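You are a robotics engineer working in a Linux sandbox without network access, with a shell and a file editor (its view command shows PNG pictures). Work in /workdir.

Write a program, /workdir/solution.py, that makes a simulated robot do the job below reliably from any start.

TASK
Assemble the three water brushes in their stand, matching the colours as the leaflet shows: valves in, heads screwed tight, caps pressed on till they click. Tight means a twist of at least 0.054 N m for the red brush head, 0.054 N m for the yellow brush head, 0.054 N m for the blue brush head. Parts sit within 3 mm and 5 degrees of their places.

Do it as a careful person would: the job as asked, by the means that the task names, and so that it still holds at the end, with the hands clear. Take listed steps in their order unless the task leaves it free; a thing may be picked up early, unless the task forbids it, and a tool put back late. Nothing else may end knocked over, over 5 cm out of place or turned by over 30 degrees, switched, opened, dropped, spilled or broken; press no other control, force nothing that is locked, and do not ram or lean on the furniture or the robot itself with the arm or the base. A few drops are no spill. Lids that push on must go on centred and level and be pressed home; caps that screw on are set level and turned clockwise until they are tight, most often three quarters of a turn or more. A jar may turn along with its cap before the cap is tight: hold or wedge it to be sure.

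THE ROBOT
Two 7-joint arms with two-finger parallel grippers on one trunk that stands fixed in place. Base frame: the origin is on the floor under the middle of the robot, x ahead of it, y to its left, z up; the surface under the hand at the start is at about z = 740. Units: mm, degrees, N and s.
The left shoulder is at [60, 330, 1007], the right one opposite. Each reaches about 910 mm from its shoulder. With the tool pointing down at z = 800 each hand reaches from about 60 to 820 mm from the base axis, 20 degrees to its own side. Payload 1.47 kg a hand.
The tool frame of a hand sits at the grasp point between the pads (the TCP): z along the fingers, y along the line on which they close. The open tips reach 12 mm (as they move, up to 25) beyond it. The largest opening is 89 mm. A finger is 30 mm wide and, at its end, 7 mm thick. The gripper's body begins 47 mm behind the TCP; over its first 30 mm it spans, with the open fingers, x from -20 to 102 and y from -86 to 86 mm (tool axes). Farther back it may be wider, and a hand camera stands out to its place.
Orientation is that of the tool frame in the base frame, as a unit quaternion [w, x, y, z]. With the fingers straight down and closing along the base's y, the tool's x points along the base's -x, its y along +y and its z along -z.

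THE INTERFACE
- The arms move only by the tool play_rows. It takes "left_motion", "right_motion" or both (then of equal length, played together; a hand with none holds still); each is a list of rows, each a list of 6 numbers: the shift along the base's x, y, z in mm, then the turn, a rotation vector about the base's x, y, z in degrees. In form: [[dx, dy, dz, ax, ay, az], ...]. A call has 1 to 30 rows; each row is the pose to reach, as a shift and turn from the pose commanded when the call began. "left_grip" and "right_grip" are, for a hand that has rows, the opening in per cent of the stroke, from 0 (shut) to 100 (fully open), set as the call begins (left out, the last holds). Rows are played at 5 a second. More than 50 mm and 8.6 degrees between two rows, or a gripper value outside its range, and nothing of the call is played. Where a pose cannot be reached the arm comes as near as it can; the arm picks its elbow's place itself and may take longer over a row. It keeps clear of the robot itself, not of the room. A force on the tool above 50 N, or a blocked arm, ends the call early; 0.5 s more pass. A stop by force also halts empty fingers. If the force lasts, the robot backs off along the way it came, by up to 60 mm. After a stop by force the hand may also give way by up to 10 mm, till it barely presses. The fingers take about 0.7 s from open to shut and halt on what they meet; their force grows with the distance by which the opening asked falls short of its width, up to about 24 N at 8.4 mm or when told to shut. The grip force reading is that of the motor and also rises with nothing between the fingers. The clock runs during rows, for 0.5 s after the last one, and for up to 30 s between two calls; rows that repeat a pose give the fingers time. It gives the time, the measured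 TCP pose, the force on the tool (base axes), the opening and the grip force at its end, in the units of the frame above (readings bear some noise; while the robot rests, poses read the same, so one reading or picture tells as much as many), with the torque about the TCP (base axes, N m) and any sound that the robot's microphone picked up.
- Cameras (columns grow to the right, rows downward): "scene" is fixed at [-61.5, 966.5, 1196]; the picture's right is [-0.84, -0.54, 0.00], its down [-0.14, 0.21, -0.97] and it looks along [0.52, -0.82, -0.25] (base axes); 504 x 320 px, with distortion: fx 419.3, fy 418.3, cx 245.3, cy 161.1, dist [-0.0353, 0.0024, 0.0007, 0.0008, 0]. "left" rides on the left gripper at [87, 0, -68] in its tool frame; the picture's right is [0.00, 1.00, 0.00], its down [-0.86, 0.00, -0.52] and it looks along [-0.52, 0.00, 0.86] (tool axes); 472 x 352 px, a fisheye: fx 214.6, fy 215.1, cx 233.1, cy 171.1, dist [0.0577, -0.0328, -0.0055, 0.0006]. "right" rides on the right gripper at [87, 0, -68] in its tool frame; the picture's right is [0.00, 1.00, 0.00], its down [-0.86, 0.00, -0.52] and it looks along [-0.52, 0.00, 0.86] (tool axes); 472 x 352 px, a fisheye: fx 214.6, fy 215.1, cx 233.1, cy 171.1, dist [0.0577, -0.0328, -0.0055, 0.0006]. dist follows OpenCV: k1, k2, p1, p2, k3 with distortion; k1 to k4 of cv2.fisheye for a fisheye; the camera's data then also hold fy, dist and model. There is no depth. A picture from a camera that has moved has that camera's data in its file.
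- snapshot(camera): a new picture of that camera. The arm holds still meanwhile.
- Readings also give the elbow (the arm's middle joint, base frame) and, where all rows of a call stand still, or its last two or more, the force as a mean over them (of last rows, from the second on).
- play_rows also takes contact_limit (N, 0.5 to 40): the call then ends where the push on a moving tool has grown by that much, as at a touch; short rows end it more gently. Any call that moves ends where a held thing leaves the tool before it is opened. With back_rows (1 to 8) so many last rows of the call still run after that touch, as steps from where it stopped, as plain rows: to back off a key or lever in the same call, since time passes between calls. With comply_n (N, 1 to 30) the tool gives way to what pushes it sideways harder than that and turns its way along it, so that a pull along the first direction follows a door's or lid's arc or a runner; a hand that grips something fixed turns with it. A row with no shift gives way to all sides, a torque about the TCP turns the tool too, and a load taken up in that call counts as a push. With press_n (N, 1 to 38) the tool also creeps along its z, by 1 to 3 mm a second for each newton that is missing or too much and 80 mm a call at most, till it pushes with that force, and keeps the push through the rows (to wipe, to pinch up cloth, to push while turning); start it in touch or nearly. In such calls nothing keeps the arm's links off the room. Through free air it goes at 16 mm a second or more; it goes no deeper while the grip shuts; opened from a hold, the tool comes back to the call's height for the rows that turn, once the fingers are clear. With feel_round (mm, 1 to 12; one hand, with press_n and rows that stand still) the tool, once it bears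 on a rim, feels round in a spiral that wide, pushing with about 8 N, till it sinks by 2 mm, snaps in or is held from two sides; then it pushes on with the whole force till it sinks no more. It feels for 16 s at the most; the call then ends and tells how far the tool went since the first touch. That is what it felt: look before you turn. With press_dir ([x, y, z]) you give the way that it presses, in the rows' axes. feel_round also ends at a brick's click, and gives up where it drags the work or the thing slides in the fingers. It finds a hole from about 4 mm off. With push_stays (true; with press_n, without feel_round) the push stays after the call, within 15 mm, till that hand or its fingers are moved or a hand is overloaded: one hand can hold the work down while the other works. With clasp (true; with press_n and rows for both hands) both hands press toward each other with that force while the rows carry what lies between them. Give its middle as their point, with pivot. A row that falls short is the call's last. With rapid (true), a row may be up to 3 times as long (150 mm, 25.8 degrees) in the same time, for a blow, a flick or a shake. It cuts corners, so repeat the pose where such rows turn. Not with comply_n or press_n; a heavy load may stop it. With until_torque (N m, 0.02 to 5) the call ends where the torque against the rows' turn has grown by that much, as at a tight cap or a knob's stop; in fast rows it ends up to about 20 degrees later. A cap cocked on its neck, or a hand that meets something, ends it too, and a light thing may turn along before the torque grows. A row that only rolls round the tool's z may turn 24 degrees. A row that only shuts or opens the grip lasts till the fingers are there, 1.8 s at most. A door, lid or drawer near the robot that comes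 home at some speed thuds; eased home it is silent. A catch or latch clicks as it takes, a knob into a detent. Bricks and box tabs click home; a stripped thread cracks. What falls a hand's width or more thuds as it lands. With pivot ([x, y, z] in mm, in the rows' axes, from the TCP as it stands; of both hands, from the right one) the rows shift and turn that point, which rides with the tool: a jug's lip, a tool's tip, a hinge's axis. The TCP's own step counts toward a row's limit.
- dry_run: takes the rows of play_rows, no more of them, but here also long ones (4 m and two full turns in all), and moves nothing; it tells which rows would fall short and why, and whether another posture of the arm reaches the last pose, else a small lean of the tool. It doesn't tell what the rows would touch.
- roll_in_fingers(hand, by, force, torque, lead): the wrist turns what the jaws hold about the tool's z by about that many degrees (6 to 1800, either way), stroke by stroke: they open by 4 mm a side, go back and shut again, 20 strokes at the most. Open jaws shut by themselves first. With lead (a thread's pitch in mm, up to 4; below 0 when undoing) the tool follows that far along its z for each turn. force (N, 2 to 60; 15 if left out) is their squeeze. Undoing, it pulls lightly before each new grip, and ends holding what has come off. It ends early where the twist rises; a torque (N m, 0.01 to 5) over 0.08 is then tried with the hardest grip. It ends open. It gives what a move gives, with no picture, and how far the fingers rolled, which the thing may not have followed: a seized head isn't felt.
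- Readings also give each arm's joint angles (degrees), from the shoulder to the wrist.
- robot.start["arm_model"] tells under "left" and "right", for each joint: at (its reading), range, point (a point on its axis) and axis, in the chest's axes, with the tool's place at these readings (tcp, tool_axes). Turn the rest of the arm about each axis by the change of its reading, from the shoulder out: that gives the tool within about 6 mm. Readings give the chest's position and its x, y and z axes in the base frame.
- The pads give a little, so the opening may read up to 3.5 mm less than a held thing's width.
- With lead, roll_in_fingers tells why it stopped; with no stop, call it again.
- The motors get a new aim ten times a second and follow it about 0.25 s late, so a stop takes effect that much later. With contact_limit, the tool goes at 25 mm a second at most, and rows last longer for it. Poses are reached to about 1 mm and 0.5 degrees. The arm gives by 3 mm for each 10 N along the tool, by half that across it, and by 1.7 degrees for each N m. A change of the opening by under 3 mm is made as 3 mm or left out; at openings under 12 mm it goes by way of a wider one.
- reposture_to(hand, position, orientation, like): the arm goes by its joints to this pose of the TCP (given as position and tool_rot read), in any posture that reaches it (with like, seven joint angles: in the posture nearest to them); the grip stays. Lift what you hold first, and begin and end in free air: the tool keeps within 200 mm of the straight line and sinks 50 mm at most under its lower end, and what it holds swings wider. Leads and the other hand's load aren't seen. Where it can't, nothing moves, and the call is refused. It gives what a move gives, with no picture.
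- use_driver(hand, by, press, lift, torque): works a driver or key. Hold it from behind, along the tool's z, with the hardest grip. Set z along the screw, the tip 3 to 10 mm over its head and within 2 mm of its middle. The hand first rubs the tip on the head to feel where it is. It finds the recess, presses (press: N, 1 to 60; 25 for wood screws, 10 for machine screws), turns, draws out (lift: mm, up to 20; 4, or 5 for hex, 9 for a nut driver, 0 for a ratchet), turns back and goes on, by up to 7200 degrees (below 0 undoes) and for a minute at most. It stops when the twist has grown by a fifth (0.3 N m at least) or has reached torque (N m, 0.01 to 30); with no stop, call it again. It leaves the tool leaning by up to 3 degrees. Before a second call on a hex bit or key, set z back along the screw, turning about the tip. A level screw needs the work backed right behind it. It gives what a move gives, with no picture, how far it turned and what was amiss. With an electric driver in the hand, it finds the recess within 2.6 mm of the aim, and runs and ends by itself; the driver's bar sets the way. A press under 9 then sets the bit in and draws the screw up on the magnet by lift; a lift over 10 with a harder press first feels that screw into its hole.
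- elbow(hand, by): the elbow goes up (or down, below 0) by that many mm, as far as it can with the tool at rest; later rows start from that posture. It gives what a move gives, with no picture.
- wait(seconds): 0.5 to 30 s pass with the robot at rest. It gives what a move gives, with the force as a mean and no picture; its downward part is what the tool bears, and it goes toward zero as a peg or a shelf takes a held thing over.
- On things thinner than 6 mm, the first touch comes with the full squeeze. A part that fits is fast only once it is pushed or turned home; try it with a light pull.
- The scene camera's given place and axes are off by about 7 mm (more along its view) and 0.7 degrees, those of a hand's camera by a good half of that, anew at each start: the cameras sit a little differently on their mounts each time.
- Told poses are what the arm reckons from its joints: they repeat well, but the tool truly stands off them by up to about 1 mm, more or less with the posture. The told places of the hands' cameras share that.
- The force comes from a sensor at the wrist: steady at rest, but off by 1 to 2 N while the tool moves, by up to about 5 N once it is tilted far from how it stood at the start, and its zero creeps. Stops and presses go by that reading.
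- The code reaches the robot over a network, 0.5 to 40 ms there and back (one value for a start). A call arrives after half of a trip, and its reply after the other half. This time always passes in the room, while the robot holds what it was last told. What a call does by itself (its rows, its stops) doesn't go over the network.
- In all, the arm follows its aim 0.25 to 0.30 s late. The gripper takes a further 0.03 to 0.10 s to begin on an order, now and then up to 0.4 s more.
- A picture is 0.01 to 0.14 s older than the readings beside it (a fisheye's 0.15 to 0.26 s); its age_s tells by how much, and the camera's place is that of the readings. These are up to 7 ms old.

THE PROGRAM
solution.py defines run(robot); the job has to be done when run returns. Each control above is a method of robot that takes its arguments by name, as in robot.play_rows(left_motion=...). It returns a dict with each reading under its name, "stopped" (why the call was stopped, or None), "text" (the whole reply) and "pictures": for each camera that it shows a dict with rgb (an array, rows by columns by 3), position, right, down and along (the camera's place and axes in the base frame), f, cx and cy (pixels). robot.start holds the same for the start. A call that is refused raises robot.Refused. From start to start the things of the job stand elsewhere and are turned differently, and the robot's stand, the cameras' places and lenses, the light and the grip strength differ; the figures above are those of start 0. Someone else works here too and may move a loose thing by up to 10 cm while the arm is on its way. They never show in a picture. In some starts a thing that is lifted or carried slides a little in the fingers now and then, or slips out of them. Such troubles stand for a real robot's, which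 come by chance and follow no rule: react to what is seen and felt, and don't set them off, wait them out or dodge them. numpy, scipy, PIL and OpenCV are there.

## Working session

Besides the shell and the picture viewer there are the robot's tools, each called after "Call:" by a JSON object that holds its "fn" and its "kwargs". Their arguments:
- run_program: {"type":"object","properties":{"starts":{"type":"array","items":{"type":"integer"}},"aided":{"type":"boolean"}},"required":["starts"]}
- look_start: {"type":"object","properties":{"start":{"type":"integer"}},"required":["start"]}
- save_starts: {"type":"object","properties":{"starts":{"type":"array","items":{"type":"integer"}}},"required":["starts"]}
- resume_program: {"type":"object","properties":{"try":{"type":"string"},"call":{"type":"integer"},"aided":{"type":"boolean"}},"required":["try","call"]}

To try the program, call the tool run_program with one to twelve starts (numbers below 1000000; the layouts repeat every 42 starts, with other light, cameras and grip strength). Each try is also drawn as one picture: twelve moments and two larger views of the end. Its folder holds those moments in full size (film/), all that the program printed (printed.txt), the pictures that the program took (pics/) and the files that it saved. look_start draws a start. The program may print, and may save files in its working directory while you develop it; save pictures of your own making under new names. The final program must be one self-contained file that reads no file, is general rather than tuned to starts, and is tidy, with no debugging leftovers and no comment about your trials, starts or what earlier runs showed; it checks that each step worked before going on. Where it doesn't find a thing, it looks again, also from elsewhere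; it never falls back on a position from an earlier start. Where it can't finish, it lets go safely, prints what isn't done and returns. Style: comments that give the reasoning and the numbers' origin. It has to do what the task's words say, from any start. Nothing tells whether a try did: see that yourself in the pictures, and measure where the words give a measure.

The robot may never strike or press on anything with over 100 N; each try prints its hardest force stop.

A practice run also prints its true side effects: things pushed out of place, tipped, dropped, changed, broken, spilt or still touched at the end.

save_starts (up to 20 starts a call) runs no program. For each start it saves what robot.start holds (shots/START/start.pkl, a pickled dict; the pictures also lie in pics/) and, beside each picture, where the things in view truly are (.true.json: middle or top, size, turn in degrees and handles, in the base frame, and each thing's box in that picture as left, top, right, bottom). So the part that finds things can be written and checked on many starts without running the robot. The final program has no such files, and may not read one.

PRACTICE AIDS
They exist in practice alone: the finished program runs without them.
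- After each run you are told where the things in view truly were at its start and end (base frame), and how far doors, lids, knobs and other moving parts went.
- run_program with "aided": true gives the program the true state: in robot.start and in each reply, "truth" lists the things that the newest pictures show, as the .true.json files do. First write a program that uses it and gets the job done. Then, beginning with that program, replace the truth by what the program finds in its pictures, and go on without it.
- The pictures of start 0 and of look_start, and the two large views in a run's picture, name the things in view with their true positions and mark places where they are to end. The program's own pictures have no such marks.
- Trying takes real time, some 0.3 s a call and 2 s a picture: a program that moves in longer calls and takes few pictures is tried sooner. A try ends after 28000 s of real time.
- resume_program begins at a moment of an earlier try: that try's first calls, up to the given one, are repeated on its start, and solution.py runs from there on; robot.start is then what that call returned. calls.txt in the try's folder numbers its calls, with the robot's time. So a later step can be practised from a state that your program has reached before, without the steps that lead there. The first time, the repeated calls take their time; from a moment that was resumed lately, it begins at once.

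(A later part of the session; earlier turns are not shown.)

```bash
cd /workdir; cat src/g_find.py src/h_parts.py
```

```text
# ---------------------------------------------------------------- finding the fixtures

class Plan:
    """The work area from above, on a grid with x down the rows and y along them."""
    LOW, HIGH = np.array([250.0, -660.0]), np.array([990.0, 600.0])

    def __init__(self, views, z, step=2.0):
        self.views, self.step = views, step
        x, y = np.meshgrid(*(np.arange(a, b, step) for a, b in zip(self.LOW, self.HIGH)), indexing="ij")
        self.points = np.dstack([x, y, np.full_like(x, z)])
        self.pixels = [view.project(self.points) for view in views]
        # A near view counts for more than a far one.
        self.weights = [(sample(view.map("free"), pixels) > 0.99) * (300 / np.linalg.norm(self.points - view.pose.p, axis=2)) ** 3
                        for view, pixels in zip(views, self.pixels)]

    def layers(self, name):
        return [sample(view.map(name), pixels) for view, pixels in zip(self.views, self.pixels)]

    def mean(self, name):
        total = sum(weight * layer for weight, layer in zip(self.weights, self.layers(name)))
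        return (total / (sum(self.weights) + 0.01)).astype(np.float32)

    def spots(self, name, inner, outer):
        """How much a disc of the material stands out from a ring that begins at the outer radius."""
        reach = int((outer + 4) / self.step)
        radius = self.step * np.hypot(*np.mgrid[-reach:reach + 1, -reach:reach + 1])
        disc, around = radius <= inner, (radius >= outer) & (radius <= outer + 4)
        return cv2.filter2D(self.mean(name), -1, disc / disc.sum() - around / around.sum())

    def peaks(self, score, apart, least, most):
        """The best (score, point) pairs that lie apart."""
        score, found = score.copy(), []
        while len(found) < most and score.max() > least:
            at = np.unravel_index(score.argmax(), score.shape)
            found.append((float(score[at]), self.points[at]))
            cv2.circle(score, (int(at[1]), int(at[0])), int(apart / self.step), -1, -1)
        return found


def table_colour(views):
    """The table fills most of a view from high up, so the median tint of its well-lit pixels is the table's."""
    pixels = np.concatenate([view.rgb[20:200:4, 100:380:4].reshape(-1, 3) for view in views]).astype(float)
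    pixels = pixels[(pixels.max(axis=1) < 250) & (pixels.max(axis=1) > 50)]
    return 3 * np.median(pixels / pixels.sum(axis=1, keepdims=True), axis=0)


def stand_marks(world):
    """The dots, and the mouths of the sockets that are still empty."""
    marks = [(ring(DOT_RADIUS, DOT_HEIGHT, x, DOT_OFFSET), colour) for colour, x in world.slots.items()]
    return marks + [(corners([x, 0, 0], [*SOCKET_SIZE, 0]), "dark") for colour, x in world.slots.items() if not world.built[colour]]


def dot_rows(view):
    """Where one view shows a red, a yellow and a blue dot in a row at the sockets' pitch, as (stand, slots) pairs."""
    plan = Plan([view], STAND_TOP)
    for dots in itertools.product(*(plan.peaks(plan.spots(colour, 6, 10), 15, 0.15, 6) for colour in COLOURS)):
        for order, sign in itertools.product(((0, 1, 2), (1, 0, 2), (0, 2, 1)), (1, -1)):
            a, b, c = (dots[i][1] for i in order)
            if np.linalg.norm(a + c - 2 * b) < 10 and abs(np.linalg.norm(c - a) - 2 * SOCKET_PITCH) < 9:
                R = frame(Z, sign * (c - a))
                yield (Pose((a + b + c) / 3 - DOT_OFFSET * R[:, 1], R),
                       {COLOURS[i]: sign * (place - 1) * SOCKET_PITCH for place, i in enumerate(order)})


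def find_stand(world, views):
    """Takes the row of dots that the most views bear out; the leaflet's print has such rows too. Each view gets
    its own fit, since a camera may not be calibrated yet. Tells if the stand was found."""
    options = []
    for pose, slots in itertools.chain(*map(dot_rows, views)):
        if slots == world.slots or not world.slots:
            trial = copy.copy(world)
            trial.stand, trial.slots = pose, slots
            fits = [fit(stand_marks(trial), pose, [view], [8, 8, 0, 0, 0, 3], reach=9, solids=trial.brush_solids()) for view in views]
            options.append((sum(support ** 3 for _, support in fits), fits, slots))
    if not options or max(option[0] for option in options) < 0.5:
        return False
    _, fits, world.slots = max(options, key=lambda option: option[0])
    world.stand = max(zip(fits, views), key=lambda pair: pair[0][1] ** 2 * pair[1].scale(pair[0][0].p))[0][0]
    return True


def calibrate(hand, far, close):
    """Finds how the camera sits on the hand: the dots must be in the same place from every view. What is left of
    the stand's height is the arm's bias. Tells if all close views agree, which they don't if the stand was moved."""
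    world = hand.cell.world

    def unpack(x):
        return Pose(x[:3], turn(x[3:6], 1.0)), world.stand.nudged(np.r_[x[6:9], 0, 0, x[9]])

    def misses(x):   # in units of the 0.4 mm that the arm's pose is good to; the mount is good to 4 mm and 0.6 degrees
        mount, stand = unpack(x)
        return np.concatenate([(view.project(stand(dot), view.told @ mount) - pixel) / view.scale(stand.p) / 0.4
                               for view, dot, pixel in sightings] + [x[:3] / 4, x[3:6] / 0.6])

    for _ in range(2):   # the first round's mount helps to find the dots that it missed
        sightings = []
        for view, (colour, x) in itertools.product(far + close, world.slots.items()):
            dot = Pose(world.stand([x, DOT_OFFSET, DOT_HEIGHT]), world.stand.R)
            if shows(view, dot(ring(DOT_RADIUS + 2)), []).all():
                seen, support = fit([(ring(DOT_RADIUS), colour)], dot, [view], [8, 8, 0, 0, 0, 0], reach=min(13, 8 * view.scale(dot.p)))
                if support > 0.8:
                    sightings.append((view, [x, DOT_OFFSET, DOT_HEIGHT], view.project(seen.p)))
        if len(sightings) < 6:
            return False
        solution = least_squares(misses, np.zeros(10), loss="soft_l1", f_scale=2)
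        hand.mount, stand = unpack(solution.x)
        world.stand = Pose([*stand.p[:2], STAND_TOP], stand.R)
        hand.bias = world.stand.p - stand.p
        for view in far + close:
            view.maps.pop("free")
    sizes = np.linalg.norm(solution.fun[:-6].reshape(-1, 2), axis=1)
    agreeing = [view for (view, _, _), size in zip(sightings, sizes) if size < 6]
    return len(close) >= 4 and all(view in agreeing for view in close)


def find_boards(views):
    """Squares of wood with bare table round them; the edges on top tell rails from pegs, and which way they run."""
    plan = Plan(views, BOARD_TOP, 4.0)
    wood = np.maximum(plan.mean("wood"), 0.6 * plan.mean("colourful"))
    yaws, scores = np.arange(0, 90, 3), []
    for yaw in yaws:
        out = np.abs(grid(range(-42, 43), range(-42, 43)) * plan.step @ turn(Z, yaw)[:2, :2]).max(axis=1).reshape(85, 85) - Board.SIZE / 2
        inside, outside = (out < 0) & (out > -30), (out > 0) & (out < 16)
        scores.append(cv2.filter2D(wood, -1, inside / inside.sum() - outside / outside.sum()))
    boards = []
    for _, point in plan.peaks(np.max(scores, axis=0), 190, 0.5, 2):
        row, column = np.round((point[:2] - plan.LOW) / plan.step).astype(int)
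        pose = Pose(point, turn(Z, yaws[np.argmax([score[row, column] for score in scores])]))
        best = sorted(views, key=lambda view: -view.scale(point))[:3]
        pose, _ = fit(Board(pose, False).pieces()[:1], pose, best, [4, 4, 0, 0, 0, 3])
        options = [Board(pose.nudged([0, 0, 0, 0, 0, yaw]), railed) for railed in (True, False) for yaw in (0, 90, 180, 270)]
        boards.append(max(options, key=lambda board: fit(board.pieces()[1:], board.pose, best, np.zeros(6), reach=1.5)[1]))
    return boards


def find_leaflet(views):
    """The leaning plane on which the print looks the same from all views, and the stretch of it that has print."""
    prints = []
    for view in views:
        grey = np.log(view.map("rgb").min(axis=2) + 15)
        prints.append((cv2.GaussianBlur(grey, (0, 0), 1.3) - cv2.GaussianBlur(grey, (0, 0), 6)).clip(-0.15, 0.15) * view.map("free"))

    def sheet(x, yaw):
        return Pose([x, 0, TABLE], turn(Z, yaw) @ turn(Y, LEAFLET_LEAN) @ np.column_stack([-Y, Z, -X]))

    def agreement(x, yaw, step):
        across = np.arange(-500, 500, step)
        points = sheet(x, yaw)(grid(across, np.arange(45, 150, step), [0]))
        layers = np.array([sample(image, view.project(points)) for image, view in zip(prints, views)])
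        return across, (layers.sum(axis=0) ** 2 - (layers ** 2).sum(axis=0)).reshape(len(across), -1).sum(axis=1)

    best = max(grid(np.arange(620, 940, 8), np.arange(-12, 13, 3)), key=lambda place: agreement(*place, 9)[1].sum())
    best = max(best + grid(np.arange(-8, 9, 2), np.arange(-3, 3.1, 0.75)), key=lambda place: agreement(*place, 5)[1].sum())
    across, printed = agreement(*best, 2)
    printed = np.sqrt(np.maximum(printed, 0))
    width = int(LEAFLET_SIZE[0] / 2) - 10   # the print has a margin of 10 mm
    middle = across[np.convolve(printed, np.ones(width), "same").argmax()]
    # The print is lopsided, so the sheet's own edges have the last word.
    paper = [(corners([0, LEAFLET_SIZE[1] / 2, 0], [*LEAFLET_SIZE, 0]), None)]
    fits = [fit(paper, sheet(*best).nudged([middle + shift, 0, 0, 0, 0, 0]), views, [6, 1, 1, 0, 0.5, 0], reach=3)
            for shift in range(-36, 37, 8)]
    return max(fits, key=lambda result: result[1])[0]


def find_clutter(world, views):
    """Boxes over whatever else is big and colourful. Its height isn't seen, so it is taken as that of a folded shirt."""
    plan = Plan(views, TABLE + 10, 6.0)
    strange = plan.mean("colourful") > 0.6
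    points = plan.points.reshape(-1, 3)
    for solid in world.solids():
        if solid not in world.clutter:
            strange &= solid.distance(points).reshape(strange.shape) > 8
    strange &= plan.mean("wood") < 0.4
    strange = cv2.morphologyEx(strange.astype(np.uint8), cv2.MORPH_OPEN, np.ones((6, 6), np.uint8))
    boxes = []
    for row in range(0, len(strange), 5):   # strips of 30 mm follow the outline closely enough
        ends = np.flatnonzero(np.diff(np.r_[0, strange[row:row + 5].max(axis=0), 0].astype(int))).reshape(-1, 2)
        for first, last in plan.LOW[1] + (ends - 0.5) * plan.step:
            middle = np.array([plan.LOW[0] + (row + 2) * plan.step, (first + last) / 2, TABLE + 15])
            if could_lie_at(world, middle):
                boxes.append(Solid(Pose(middle, np.eye(3)), [15, (last - first) / 2, 15]))
                if last - first > 60:
                    boxes.append(Solid(Pose(middle + 30 * Z, np.eye(3)), [15, (last - first) / 2 - 25, 20]))
    return boxes


# ---------------------------------------------------------------- finding the parts

# The stretches of each part that show its colour, as (from, to, radius).
SHOWN = {"barrel": [(0, 90, 9.5), (90, 102, 6.5)], "valve": [(0, 10, 3.6), (10, 21, 5.7)],
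         "head": [(0, 27, 10)], "cap": [(0, 49, 9.5)]}
LYING_HEIGHT = {"barrel": 7.5, "valve": 5.7, "head": 10.0, "cap": 9.6}


def material_of(kind, colour):
    return "black" if kind == "valve" else colour


def likeness(kind, colour, middles, axes, views):
    """For many poses at once: how well the part's colour fills its shape, and stops at its sides and at both ends."""
    stretches, total, weight = SHOWN[kind], 0.0, 1e-6
    for view in views:
        scale = view.scale(middles[0])
        margin, ray = max(2.5, 1.8 / scale), unit(middles - view.pose.p)
        side = unit(np.cross(axes, ray) + 1e-6)
        along, end_on = np.cross(ray, side), (axes * ray).sum(axis=1)[:, None, None]
        (bottom, _, low), (_, top, high) = stretches[0], stretches[-1]
        # Probes as (along the axis, to the side, past an end's face as it is seen, and a plain margin past that).
        wall = 0.7 * (kind == "head")   # neither end of a head has its colour, so its probes keep to the near wall
        groups = [[(z, k * r, wall * r, 0) for a, b, r in stretches for z in np.linspace(a + 2, b - 2, (b - a) // 8 + 2) for k in (-0.6, 0, 0.6)],
                  [(z, k * (r + margin), 0, 0) for a, b, r in stretches for z in np.linspace(a + 3, b - 3, (b - a) // 8 + 2) for k in (-1, 1)],
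                  [(bottom, k * low, -low, -margin) for k in (-0.5, 0, 0.5)], [(top, k * high, high, margin) for k in (-0.5, 0, 0.5)]]
        means, seen = [], []
        for group in groups:
            z, out, face, past = np.array(group).T[:, None, :, None]
            past = past + face * (np.abs(end_on) if means else end_on)
            pixels = view.project(middles[:, None] + (z - MIDDLE[kind]) * axes[:, None] + out * side[:, None] + past * along[:, None])
            free = sample(view.map("free"), pixels)
            means.append((sample(view.map(material_of(kind, colour)), pixels) * free).sum(axis=1) / (free.sum(axis=1) + 1e-6))
            seen.append(free.mean(axis=1))
        share = np.mean(seen, axis=0) ** 4 * scale ** 2
        total = total + share * (means[0] - 0.5 * means[1] - 0.3 * means[2] - 0.3 * means[3])
        weight = weight + share
    return total / (weight + 0.02)


def lay(kind, middle, axis):
    """The pose of a part with its x level."""
    R = frame(axis, np.cross(Z, axis) + 1e-6 * Y)
    return Pose(middle - MIDDLE[kind] * R[:, 2], R)


def unrest(kind, middles, axes, supports):
    """A penalty for poses that float, sink into their support, or lean: nearly all parts lie flat or stand."""
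    down = (axes * axes[:, 2:] - Z)[:, None]
    z, radius = np.array([(z, min(r, LYING_HEIGHT[kind])) for a, b, r in SHOWN[kind] for z in np.linspace(a, b, (b - a) // 6 + 1)]).T
    underside = (middles[:, None] + (z - MIDDLE[kind])[:, None] * axes[:, None] + radius[:, None] * down).reshape(-1, 3)
    gaps = np.min([underside[:, 2] - TABLE] + [solid.distance(underside) for solid in supports], axis=0)
    gap = gaps.reshape(len(middles), -1).min(axis=1)
    return 0.02 * np.clip(gap - 1, 0, 10) + 0.05 * np.maximum(-gap - 1, 0) + 0.2 * np.abs(axes[:, 2]) * np.linalg.norm(axes[:, :2], axis=1)


def search(world, kind, colour, point, views, spread):
    """The likeliest pose near a point, lying, leaning or standing, as (likeness, middle, axis)."""
    supports = near(world.fixtures() + [solid for board in world.boards for solid in board.solids()], point, SHOWN[kind][-1][1] / 2 + spread + 10)
    ways = [heading(yaw) for yaw in range(0, 180 if kind in ("head", "cap") else 360, 20)]
    poses = [(point + [x, y, z], way) for x, y in grid(*[np.linspace(-spread, spread, 4)] * 2) for z in (-9, 0, 9) for way in ways + [Z]]
    middles, axes = np.array(poses).transpose(1, 0, 2)
    rng, size = np.random.default_rng(0), np.array([[spread / 3, spread / 3, 3.5], [0.2, 0.2, 0.2]])
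    for round_ in range(6):   # each round scatters new poses round the best ones, less widely than the last
        scores = likeness(kind, colour, middles, axes, views) - unrest(kind, middles, axes, supports)
        order = np.argsort(-scores)[:10]
        best = scores[order[0]], middles[order[0]], axes[order[0]]
        if best[0] < 0.15 + 0.05 * round_:
            break
        noise = rng.normal(size=(2, 160, 3)) * size[:, None]
        noise[:, :10], noise[1, 80:, 2] = 0, 0
        middles, axes = np.tile(middles[order], (16, 1)) + noise[0], unit(np.tile(axes[order], (16, 1)) + noise[1])
        size *= 0.68
    return best


def closed_end(cap, views):
    """Above 0 if the cap's top looks like its closed end, which has an opaque band of fuller colour than the tube."""
    votes = 0.0
    for view in views:
        facing = frame(cap.pose.axis, view.pose.p - cap.middle)
        points = np.array([[cap.pose(z * Z) + 9.5 * facing @ heading(around) for around in (-50, -30, -10, 10, 30, 50)]
                           for z in (LENGTH["cap"] - 2.2, LENGTH["cap"] - 8, 2.2, 8)])
        rgb = view.at("rgb", points)
        fullness = np.log(np.ptp(rgb, axis=2) + 5)
        if view.at("free", points).min() > 0.99:
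            side_on = np.linalg.norm(np.cross(cap.pose.axis, unit(view.pose.p - cap.middle)))
            votes += np.median(fullness[0] - fullness[1] - fullness[2] + fullness[3]) * (side_on * view.scale(cap.middle)) ** 2
    return votes


def nose_end(head, views, solids):
    """Above 0 if the head's top looks like its nose: the end that faces a camera is white there, or else a dark bore."""
    votes = 0.0
    for view in views:
        toward = unit(view.pose.p - head.middle)
        facing, end_on = frame(head.pose.axis, toward), toward @ head.pose.axis
        face = head.middle + np.sign(end_on) * MIDDLE["head"] * head.pose.axis + np.outer([-3, 0, 3], facing[:, 1])
        wall = np.array([head.middle + 10 * facing @ heading(around) for around in (-45, -20, 20, 45)])
        if shows(view, np.vstack([face, wall]), solids).all():
            whiter = np.log((np.median(view.at("rgb", face).min(axis=1)) + 5) / (np.median(view.at("rgb", wall).min(axis=1)) + 5))
            pixels = 10 * abs(end_on) * view.scale(head.middle)   # half the face's width, as it is seen
            votes += np.sign(end_on) * np.clip(whiter - 0.25, -0.4, 0.4) * ramp(pixels, 2, 8)
    return votes


def trace(part, views, solids=()):
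    """The part moved onto its edges, and their support. One that nearly lies flat or stands straight does so exactly."""
    kind, pivot = part.kind, MIDDLE[part.kind] * Z
    pose, _ = fit(part.pieces(), part.pose, views, [3, 2, 3, 7, 10, 3], pivot, max(3.0, 4 * views[0].scale(part.middle)), solids)
    slant, nearly = angle(pose.axis, Z), 14 if kind == "valve" else 5
    slack = [2, 2, 2, 5, 5, 3]
    if abs(slant - 90) < nearly:
        pose, slack = lay(kind, pose(pivot), pose.axis * [1, 1, 0]), [2, 2, 2, 0, 5, 0]
    elif abs(slant - 90) > 90 - nearly:
        pose, slack = lay(kind, pose(pivot), Z * np.sign(pose.axis[2])), [2, 2, 2, 0, 0, 0]
    pose, support = fit(part.pieces(), pose, views, slack, pivot, 2.5, solids)
    return part.at(pose), support


def identify(kind, colour, middle, axis, views, solids=()):
    """Fits the part both ways round, and returns the better one with its edges' support."""
    options, ways = [], [axis, -axis]
    if kind == "valve":   # so stubby that its colour says little about its slant
        level = unit(axis * [1, 1, 0] + 1e-6 * X)
        ways = [Z] + [level * sign * np.cos(slant) + Z * np.sin(slant) for sign in (1, -1) for slant in (-0.7, 0, 0.7)]
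        ways = [way for way in ways if abs(way @ axis) > 0.6]
    for way in ways:
        shift = (way - axis) * (MIDDLE[kind] - SHOWN[kind][-1][1] / 2)
        part, support = trace(Part(kind, colour, lay(kind, middle + shift, way)), views, solids)
        if kind == "cap":
            hint = closed_end(part, views)
        elif kind == "head":
            hint = nose_end(part, views, solids) + fit(part.pieces()[1:], part.pose, views, [0.5, 0.5, 1, 3, 3, 0], MIDDLE[kind] * Z, 2, solids)[1]
        else:
            hint = 0.5 * likeness(kind, colour, part.middle[None], part.pose.axis[None], views)[0]
        slanted = abs(part.pose.axis[2]) * np.linalg.norm(part.pose.axis[:2])
        options.append((support + hint - 0.3 * slanted, support, part))
    _, support, part = max(options, key=lambda option: option[0])
    return part, support


def could_lie_at(world, point):
    """False for the leaflet's print, for points inside the stand, and for those in the air beside it."""
    on_leaflet = world.leaflet.local(point)
    over_stand = np.all(np.abs(world.stand.local(point) - STAND_OFFSET * Y)[:2] < STAND_SIZE[:2] / 2)
    return not (abs(on_leaflet[0]) < LEAFLET_SIZE[0] / 2 and on_leaflet[2] < 0) and over_stand == (point[2] > STAND_TOP)


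def overlap(part, other):
    cores = part.pose(np.outer(np.linspace(3, SHOWN[part.kind][-1][1] - 3, 8), Z))
    return min(solid.distance(cores).min() for solid in other.solids()) < 1


def nearest_views(world, views, point, count):
    """The nearest views that have the point in sight."""
    views = [view for view in views if shows(view, point[None], world.fixtures())[0]]
    return sorted(views, key=lambda view: -view.scale(point))[:count]


def doubt(world, point):
    """Counts against places that have misled before, and against the folds and shadows of other things."""
    return 0.4 * sum(np.linalg.norm(point - place) < 12 for place in world.mistaken) + 0.2 * (point[2] > STAND_TOP) \
        + 0.25 * bool(near(world.clutter, point, 20))


def find_parts(world, views, wanted):
    """Looks over the table and the stand's top for the wanted (kind, colour) pairs; the best matches get their
    places first."""
    plans, options = [Plan(views, BOARD_TOP + 9), Plan(views, STAND_TOP + 9)], []
    for kind, colour in dict.fromkeys(wanted):
        disc, apart, most = (("black", 4, 10), 14, 16) if kind == "valve" else ((colour, 7, 18), 22, 9)
        peaks = [peak for plan in plans for peak in plan.peaks(plan.spots(*disc), apart, 0.15, 40) if could_lie_at(world, peak[1])]
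        peaks.sort(key=lambda peak: doubt(world, peak[1]) - peak[0])
        sights = [(point, nearest_views(world, views, point, 3)) for _, point in peaks[:most]]
        guesses = [(*search(world, kind, colour, point, best, 24 if kind == "barrel" else 9), best) for point, best in sights if best]
        parts = []
        for score, middle, axis, best in sorted(guesses, key=lambda guess: doubt(world, guess[1]) - guess[0]):
            if score > 0.35 and len(parts) <= wanted.count((kind, colour)) and could_lie_at(world, middle) \
                    and all(np.linalg.norm(middle - part.middle) > 7 for part in parts):
                part, support = identify(kind, colour, middle, axis, best, world.fixtures())
                parts.append(part)
                options.append((score + 0.5 * support - doubt(world, middle), part))
    found, missing = [], list(wanted)
    for score, part in sorted(options, key=lambda option: -option[0]):
        if (part.kind, part.colour) in missing and not any(overlap(part, other) or overlap(other, part) for other in found):
            missing.remove((part.kind, part.colour))
            found.append(part)
    return found
```

```bash
cd /workdir; cat src/i_plan.py src/j_survey.py
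```

```text
# ---------------------------------------------------------------- choosing how to hold a part

WIDTH = {"barrel": 20.0, "valve": 11.4, "head": 20.0, "cap": 19.0}
# The stretch of each part's axis that the pads may bear on, and the length of it that makes a good hold.
BEARING = {"barrel": (52, 87, 18), "valve": (10, 19, 8), "head": (0, 26, 16), "cap": (12, 47, 16)}
PAD_LENGTH = 32.0
# A short part that lies along a wall can still be pinched aslant or by its ends, if only to be moved.
SKEWS = {"valve": (30, -30, 60, -60, 90), "cap": (90,)}
# Heights of a part's foot over its seat: where it meets the brush or the stand, and where it is let go.
ENTRY = {"barrel": 28.0, "valve": 10.0, "head": 24.0, "cap": 36.0}
REST = {"barrel": 0.0, "valve": 0.0, "head": 6.0, "cap": 0.0}


def tool_on_part(kind, pitch, side, out, along):
    """The tool in a part's axes, with the hand on the part's +y side. Pitch is 0 for a hand that comes along the
    axis from the top, and 90 for one square to it. Side 1 has the camera toward the top. The fingertips' middle is
    so far out from the axis and along it."""
    fingers = turn(X, -pitch) @ -Z
    return Pose(out * Y + along * Z - tip_depth(WIDTH[kind]) * fingers, frame(fingers, side * (turn(X, -pitch) @ -Y)))


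def rooms(points, shifts, solids, table=True):
    """The least gap of the points to the solids and the table, for each of many shifts."""
    moved = (points + shifts[:, None]).reshape(-1, 3)
    gaps = [moved[:, 2] - (TABLE if table else 0)] + [solid.distance(moved) for solid in solids]
    return np.min(gaps, axis=0).reshape(len(shifts), -1).min(axis=1)


@functools.lru_cache(maxsize=None)
def holds(kind, pitch, to_put):
    """The ways that the pads can bear on a part at a pitch, as rows of (out, along, merit). They must reach past its
    axis, or they squeeze it out; a hold that is to put the part in must keep them off what the part goes into."""
    first, last, enough = BEARING[kind]
    table = grid([0], np.arange(-9, 7.1, 0.75 if pitch else 3), np.arange(first - 10, last + 13, 1 if kind == "valve" else 2))
    tool = tool_on_part(kind, pitch, 1, 0, 0)
    x, _, z = tool.local(np.outer(np.arange(first + 0.5, last), Z) - table[:, None]).transpose(2, 0, 1)
    back = tip_depth(WIDTH[kind]) - z
    inside = np.minimum(np.minimum(FINGER_HALF_WIDTH - np.abs(x), PAD_LENGTH - back) + 3, back)
    bearing = ramp(inside, 0, 3).sum(axis=1) / enough
    merit = np.minimum(bearing, 1) + 0.015 * np.minimum(inside.max(axis=1), 7) - 0.008 * np.abs(x.mean(axis=1))
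    usable = bearing > 0.4
    if to_put:
        world = World()
        world.stand, world.slots = Pose(STAND_TOP * Z, np.eye(3)), {"red": 0.0}
        world.built["red"], world.fast = KINDS[:KINDS.index(kind)], {("head", "red")}
        fingers = (world.seat(kind, "red") @ tool)(finger_balls(WIDTH[kind])[:, :3]) + Z * REST[kind]
        merit -= 0.2 * (rooms(fingers, table, world.solids()) < 1)
        usable &= rooms(fingers + Z * (3 if kind == "valve" else 0), table, world.solids()) > 1   # a valve is pressed home later
    return np.column_stack([table[:, 1:], merit])[usable]


class Grasp:
    """A tool pose on a part, the part in tool axes, the opening to come down with, and how good all that is."""

    def __init__(self, tool, held, opening, merit):
        self.tool, self.held, self.opening, self.merit = tool, held, opening, merit


def best_hold(table, pose, tool, width, opening, solids):
    """Of the holds at one pitch and roll, the best that leaves the fingers 1.2 mm of room, as (merit, out, along)."""
    fingers = tool(np.vstack([finger_balls(opening), finger_balls(width)])[:, :3])
    tips = fingers.reshape(2, -1, 14, 3)[[0, 1], :, [2, 0]].reshape(-1, 3)   # outer edges when open, inner when shut
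    # The tips' edges alone sift out most holds; the rest are tried with the whole fingers and the tips' way down.
    for points in (tips, np.vstack([fingers] + [tips + Z * up for up in (7, 14, 21)])):
        room = rooms(points, table[:, :2] @ pose.R[:, 1:].T, solids)
        merits = table[:, 2] + 0.07 * np.minimum(room, 3)
        order = [i for i in np.argsort(-merits) if room[i] >= 1.2][:14]
        if not order:
            return None
        best, table = (merits[order[0]], *table[order[0], :2]), table[order]
    return best


def pinched(part, roll, skew):
    """What the pads close on, as (kind, pose, width). Aslant, that is a stub across the part's middle, as long as a
    valve's body and as thick as the part is that way."""
    if not skew:
        return part.kind, part.pose.nudged([0, 0, 0, 0, 0, roll]), WIDTH[part.kind]
    stub = lay("valve", part.pose(LENGTH[part.kind] / 2 * Z), heading(heading_of(part.pose.axis) + skew))
    across = stub.local(part.vertices())[:, 0]
    return "valve", stub.nudged([0, 0, 0, 0, 0, roll]), round(2 * np.abs(across).max())


def grasps(world, part, to_put=True):
    """Grasps that leave the fingers and the palm room, the best first."""
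    solids = near(world.solids(skip=[part]), part.middle, 260)
    close = near(solids, part.middle, 40 + LENGTH[part.kind] / 2)
    standing = abs(part.pose.axis[2]) > 0.7
    rolls = (0, 180) if part.kind == "barrel" else range(0, 360, 15) if standing else (0, 12, -12, 22, -22, 32, -32)
    ways = list(itertools.product((0, 20, 35, 45, 60, 70, 80, 90) + (() if to_put else (105, 120, 135, 160, 180)), rolls, [0]))
    if not (to_put or standing):
        ways += itertools.product((60, 80, 90, 105, 120), (0, 8, -8), SKEWS.get(part.kind, ()))
    found = []
    for (pitch, roll, skew), spare in itertools.product(ways, (9, 4)):
        kind, pose, width = pinched(part, roll, skew)
        tool, table = pose @ tool_on_part(kind, pitch, 1, 0, 0), holds(kind, pitch, to_put)
        hold = tool.axis[2] < -0.55 and len(table) and best_hold(table, pose, tool, width, width + spare, close)
        for side in (1, -1) if hold else ():
            grip = tool_on_part(kind, pitch, side, *hold[1:])
            room = clearance(placed(palm_balls(width + spare), pose @ grip), solids + part.solids())
            if room >= 4 and (pitch or side == 1):
                # A hand that is nearly upright at the table and slants down at the stand has most room in both
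                # places; with its camera on the top's side, it looks down on what the part goes into.
                awkward = (0.004 * pitch if standing else 0.009 * abs(pitch - 70) + 0.005 * abs(roll)) \
                    + 0.25 * (side < 0 and to_put) + 0.2 * bool(skew) + 0.15 * (spare < 5) + 0.02 * max(10 - room, 0)
                held = (pose @ grip).inverse() @ (part.pose if skew else pose)
                found.append(Grasp(pose @ grip, part.at(held), width + spare, hold[0] - awkward))
    return sorted(found, key=lambda grasp: -grasp.merit)


def postures_along(hand, poses, opening, solids):
    """(cost, joints at the first pose) for poses that are passed in straight moves, or None."""
    palm = palm_balls(opening)
    found = hand.posture(poses[-1], solids, need=3, tool_balls=palm)
    if found:
        cost, joints = found
        for pose in poses[-2::-1]:
            joints = hand.arm.solve(pose, joints, margin=10)
            if joints is None or hand.room(joints, solids, palm) < 3:
                return None
        return cost, joints
    return None


def approach(held, seat, aside):
    """The tool's poses for putting a part in: drawn back and aside, so that neither the fingers nor the part hide
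    the place; risen from there; over the place; and home."""
    home = seat @ held.pose.inverse()
    over = home + Z * (ENTRY[held.kind] + 12)
    back = home + (home.R @ [0, 42 * aside, -50] + Z * {"barrel": 48, "valve": 30, "head": 35, "cap": 5}[held.kind])
    return back, back + Z * max(over.p[2] - back.p[2], 0), over, home + Z * REST[held.kind]


def plan_put(hand, held, colour):
    """The joints to begin from, the seat's turn about its axis and the side to look from, or None. Only a barrel's
    turn is bound."""
    world, options = hand.cell.world, []
    others = world.solids(skip_brush=colour)
    balls = np.vstack([finger_balls(WIDTH[held.kind] + 12), palm_balls(WIDTH[held.kind] + 12)])
    laden = np.vstack([balls, held.balls()])
    for yaw, aside in grid((0, 180) if held.kind == "barrel" else range(0, 360, 15), (-1, 1)):
        seat = world.seat(held.kind, colour).nudged([0, 0, 0, 0, 0, yaw])
        back, risen, over, home = poses = approach(held, seat, aside)
        room = min(clearance(placed(balls, home), others), *(clearance(placed(laden, pose), others) for pose in (back, risen.toward(over, 0.5), over)))
        if room >= 4:
            hidden = any(solid.blocks(seat(ENTRY[held.kind] * Z)[None], back(CAMERA.p))[0] for solid in world.brush_solids(but=colour))
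            awkward = angle(seat.R[:, 1], (hand.arm.points[0] - seat.p) * [1, 1, 0])
            options.append((awkward - 3 * min(room, 18) + 60 * hidden + hand.cell.whim(80), yaw, aside, poses))
    reached = []
    for cost, yaw, aside, poses in sorted(options, key=lambda option: option[0])[:16]:
        found = len(reached) < 4 and postures_along(hand, poses, WIDTH[held.kind], world.solids())
        if found:
            reached.append((cost + 0.3 * (found[0] + hand.arm.strain(found[1])), found[1], yaw, aside))
    return min(reached, key=lambda option: option[0])[1:] if reached else None


HOVER = 55.0   # a part that is so far under the fingertips shows above them in the picture


def plan_pick(hand, part, colour=None):
    """The best grasp that the arm can make, and that can put the part into that colour's place if one is given,
    with the joints to hover over it. None if there is none."""
    world, can_put, options = hand.cell.world, {}, []
    solids = world.solids(skip=[part])
    rated = [(grasp.merit - hand.cell.whim(0.3), grasp) for grasp in grasps(world, part, colour is not None)]
    for merit, grasp in sorted(rated, key=lambda option: -option[0])[:60]:
        if options and merit < options[0][0]:
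            break
        slant = tuple(grasp.held.pose.axis.round(2))
        if can_put.get(slant, True):
            found = postures_along(hand, [grasp.tool + HOVER * Z, grasp.tool], grasp.opening, solids)
            if found and slant not in can_put:
                can_put[slant] = colour is None or plan_put(hand, grasp.held, colour) is not None
            if found and can_put[slant]:
                options.append((merit - 0.0004 * found[0], grasp, found[1]))
                options.sort(key=lambda option: -option[0])
                if len(options) == 4:
                    break
    return options[0][1:] if options else None


SHOVE = 40.0   # this far from a wall, the fingers fit round any part


def behind(part, way, R):
    """Poses with those axes from which shut fingers push a part that way: 2 mm behind it and 2 mm over its support,
    with their lowest edge squarely behind its middle or, if that edge is long enough, off to either side."""
    fingers, across = finger_balls(0)[:, :3] @ R.T, np.cross(Z, way)
    edge = fingers[fingers[:, 2] < fingers[:, 2].min() + 4]
    level = part.vertices()[:, 2].min() + 2 - edge[:, 2].min()
    for aside in (0, 8, -8) if np.ptp(edge @ across) > 20 else (0,):
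        at = np.r_[(part.pose(LENGTH[part.kind] / 2 * Z) - edge.mean(axis=0) + aside * across)[:2], level]
        places = at - np.outer(np.arange(8, 90, 2), way)
        clear = rooms(np.vstack([edge, fingers[::3], edge + 7 * Z, edge + 14 * Z]), places, part.solids(), table=False) > 2
        yield Pose(places[clear.argmax()], R), abs(aside)


def plan_shove(hand, part):
    """A straight push that takes a part away from other things, and nearer if the hand can't stand upright over it
    (from 700 mm out), as (joints to hover with, first pose, the way), or None."""
    body, out = part.vertices(), (part.middle - hand.arm.points[0]) * [1, 1, 0]
    solids = near(hand.cell.world.solids(skip=[part]), part.middle, 260)
    close = near(solids, part.middle, LENGTH[part.kind] + 2 * SHOVE)
    tall = [solid for solid in close if solid.pose.p[2] + solid.reach[2] > part.middle[2]]
    options = []
    for way in map(heading, range(0, 360, 20)):
        path = np.outer(np.linspace(0, SHOVE, 8), way)
        if rooms(body + 3 * Z, path[1:], close).min() < 0:
            continue
        gain = min(rooms(body, path[-1:], tall, table=False)[0], 30) - 0.6 * max(np.linalg.norm(out + path[-1]) - 700, 0)
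        for lean, yaw in grid((0, 22, 35), (0, 90, 180, 270)):
            R = turn(np.cross(unit(out), Z), lean) @ frame(-Z, heading(heading_of(way) + yaw))
            for first, aside in behind(part, way, R):
                if rooms(first(finger_balls(0)[::3, :3]), np.vstack([path, 10 * Z, 20 * Z]), close).min() > 1:
                    options.append((gain - 0.1 * lean - 0.6 * aside - 4 * (yaw % 180 == 0) - hand.cell.whim(20), first, way))
    for _, first, way in sorted(options, key=lambda option: -option[0])[:80]:
        found = postures_along(hand, [first + HOVER * Z, first, first + SHOVE * way], 0, solids)
        if found:
            return found[1], first, way
    return None


# ---------------------------------------------------------------- getting to know the table

# Places of the camera (y toward the hand's own side), and how far the fingers lean forward there. The first three see
# that half of the table from three directions; the others look again, lower and from elsewhere.
SURVEY = [((470, 370, 1080), 40), ((470, 90, 1080), 40), ((680, 230, 1060), 32)]
SURVEY_AGAIN = [((330, 250, 1050), 30), ((560, 480, 1000), 35), ((600, 20, 1040), 30), ((730, 400, 1000), 35)]


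def survey(hand, places=SURVEY):
    """Pictures of the table from high up, with the fingers shut so that they hide little."""
    hand.other.park()
    hand.grip(0)
    views = []
    for eye, lean in places:
        R = frame(turn(Y, -lean) @ -Z, X)
        try:
            hand.reach(Pose(np.array(eye) * [1, hand.side, 1] - R @ CAMERA.p, R))
            views.append(hand.picture())
        except Trouble as trouble:
            print(trouble)
    return views


def circle_stand(hand):
    """Pictures of the dots with the hand turned and tilted in turn; only that tells its camera's offset from theirs."""
    middle, views = hand.cell.world.stand([0, DOT_OFFSET / 2, 0]), []
    outward = heading_of(middle - hand.arm.points[0])
    for yaw, lean, height in ((0, 55, 75), (-115, 0, 60), (0, 0, 100), (115, 0, 60)):
        # Leaning outward gives the arm more reach, and a higher place more room.
        for more, higher, share in grid((0, 20, 35), (0, 40), (1, 0.8)):
            R = turn(Z, outward) @ turn(Y, -max(lean, more)) @ turn(Z, yaw * share) @ frame(-Z, X)
            ray = R @ turn(Y, 13) @ CAMERA.axis
            eye = middle + ray * (height + higher + (R @ CAMERA.p)[2]) / ray[2]
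            try:
                hand.reach(Pose(eye - R @ CAMERA.p, R))
            except Trouble:
                continue
            views.append(hand.picture())
            break
    return views


def seek_stand(hand, views=None):
    """Finds the stand in the given survey or a new one, else from other places. Returns the views that show it."""
    views = views or survey(hand)
    if not find_stand(hand.cell.world, views):
        views = survey(hand, SURVEY_AGAIN)
        if not find_stand(hand.cell.world, views):
            raise Trouble("the stand isn't found")
    return views


def explore(cell):
    """Finds the fixtures, measures both cameras' mounts on the stand's dots, and then finds the parts."""
    world, views = cell.world, []
    for hand in cell.hands.values():
        own = survey(hand)
        hand.white = table_colour(own)
        world.leaflet = world.leaflet or find_leaflet(own)
        for _ in range(3):
            own = seek_stand(hand, own)
            if calibrate(hand, own, circle_stand(hand)):
                break
            own = survey(hand)
        views += own
    world.leaflet = find_leaflet(views)
    take_stock(cell, views)


def take_stock(cell, views=None):
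    """Finds everything loose anew. Where that has not helped before, it also looks from other places."""
    world = cell.world
    if views is None:
        places = SURVEY + (SURVEY_AGAIN if cell.setbacks > 1 else [])
        views = [view for hand in cell.hands.values() for view in survey(hand, places)]
        find_stand(world, views)
    views = [view.without_stand() for view in views]
    wanted = [(kind, None if kind == "valve" else colour) for kind in KINDS for colour in COLOURS if kind not in world.built[colour]]
    world.boards = find_boards(views)
    world.clutter = find_clutter(world, views)
    world.loose = find_parts(world, views, wanted)
    world.clutter = find_clutter(world, views)   # a huddle of parts may have passed for clutter
```

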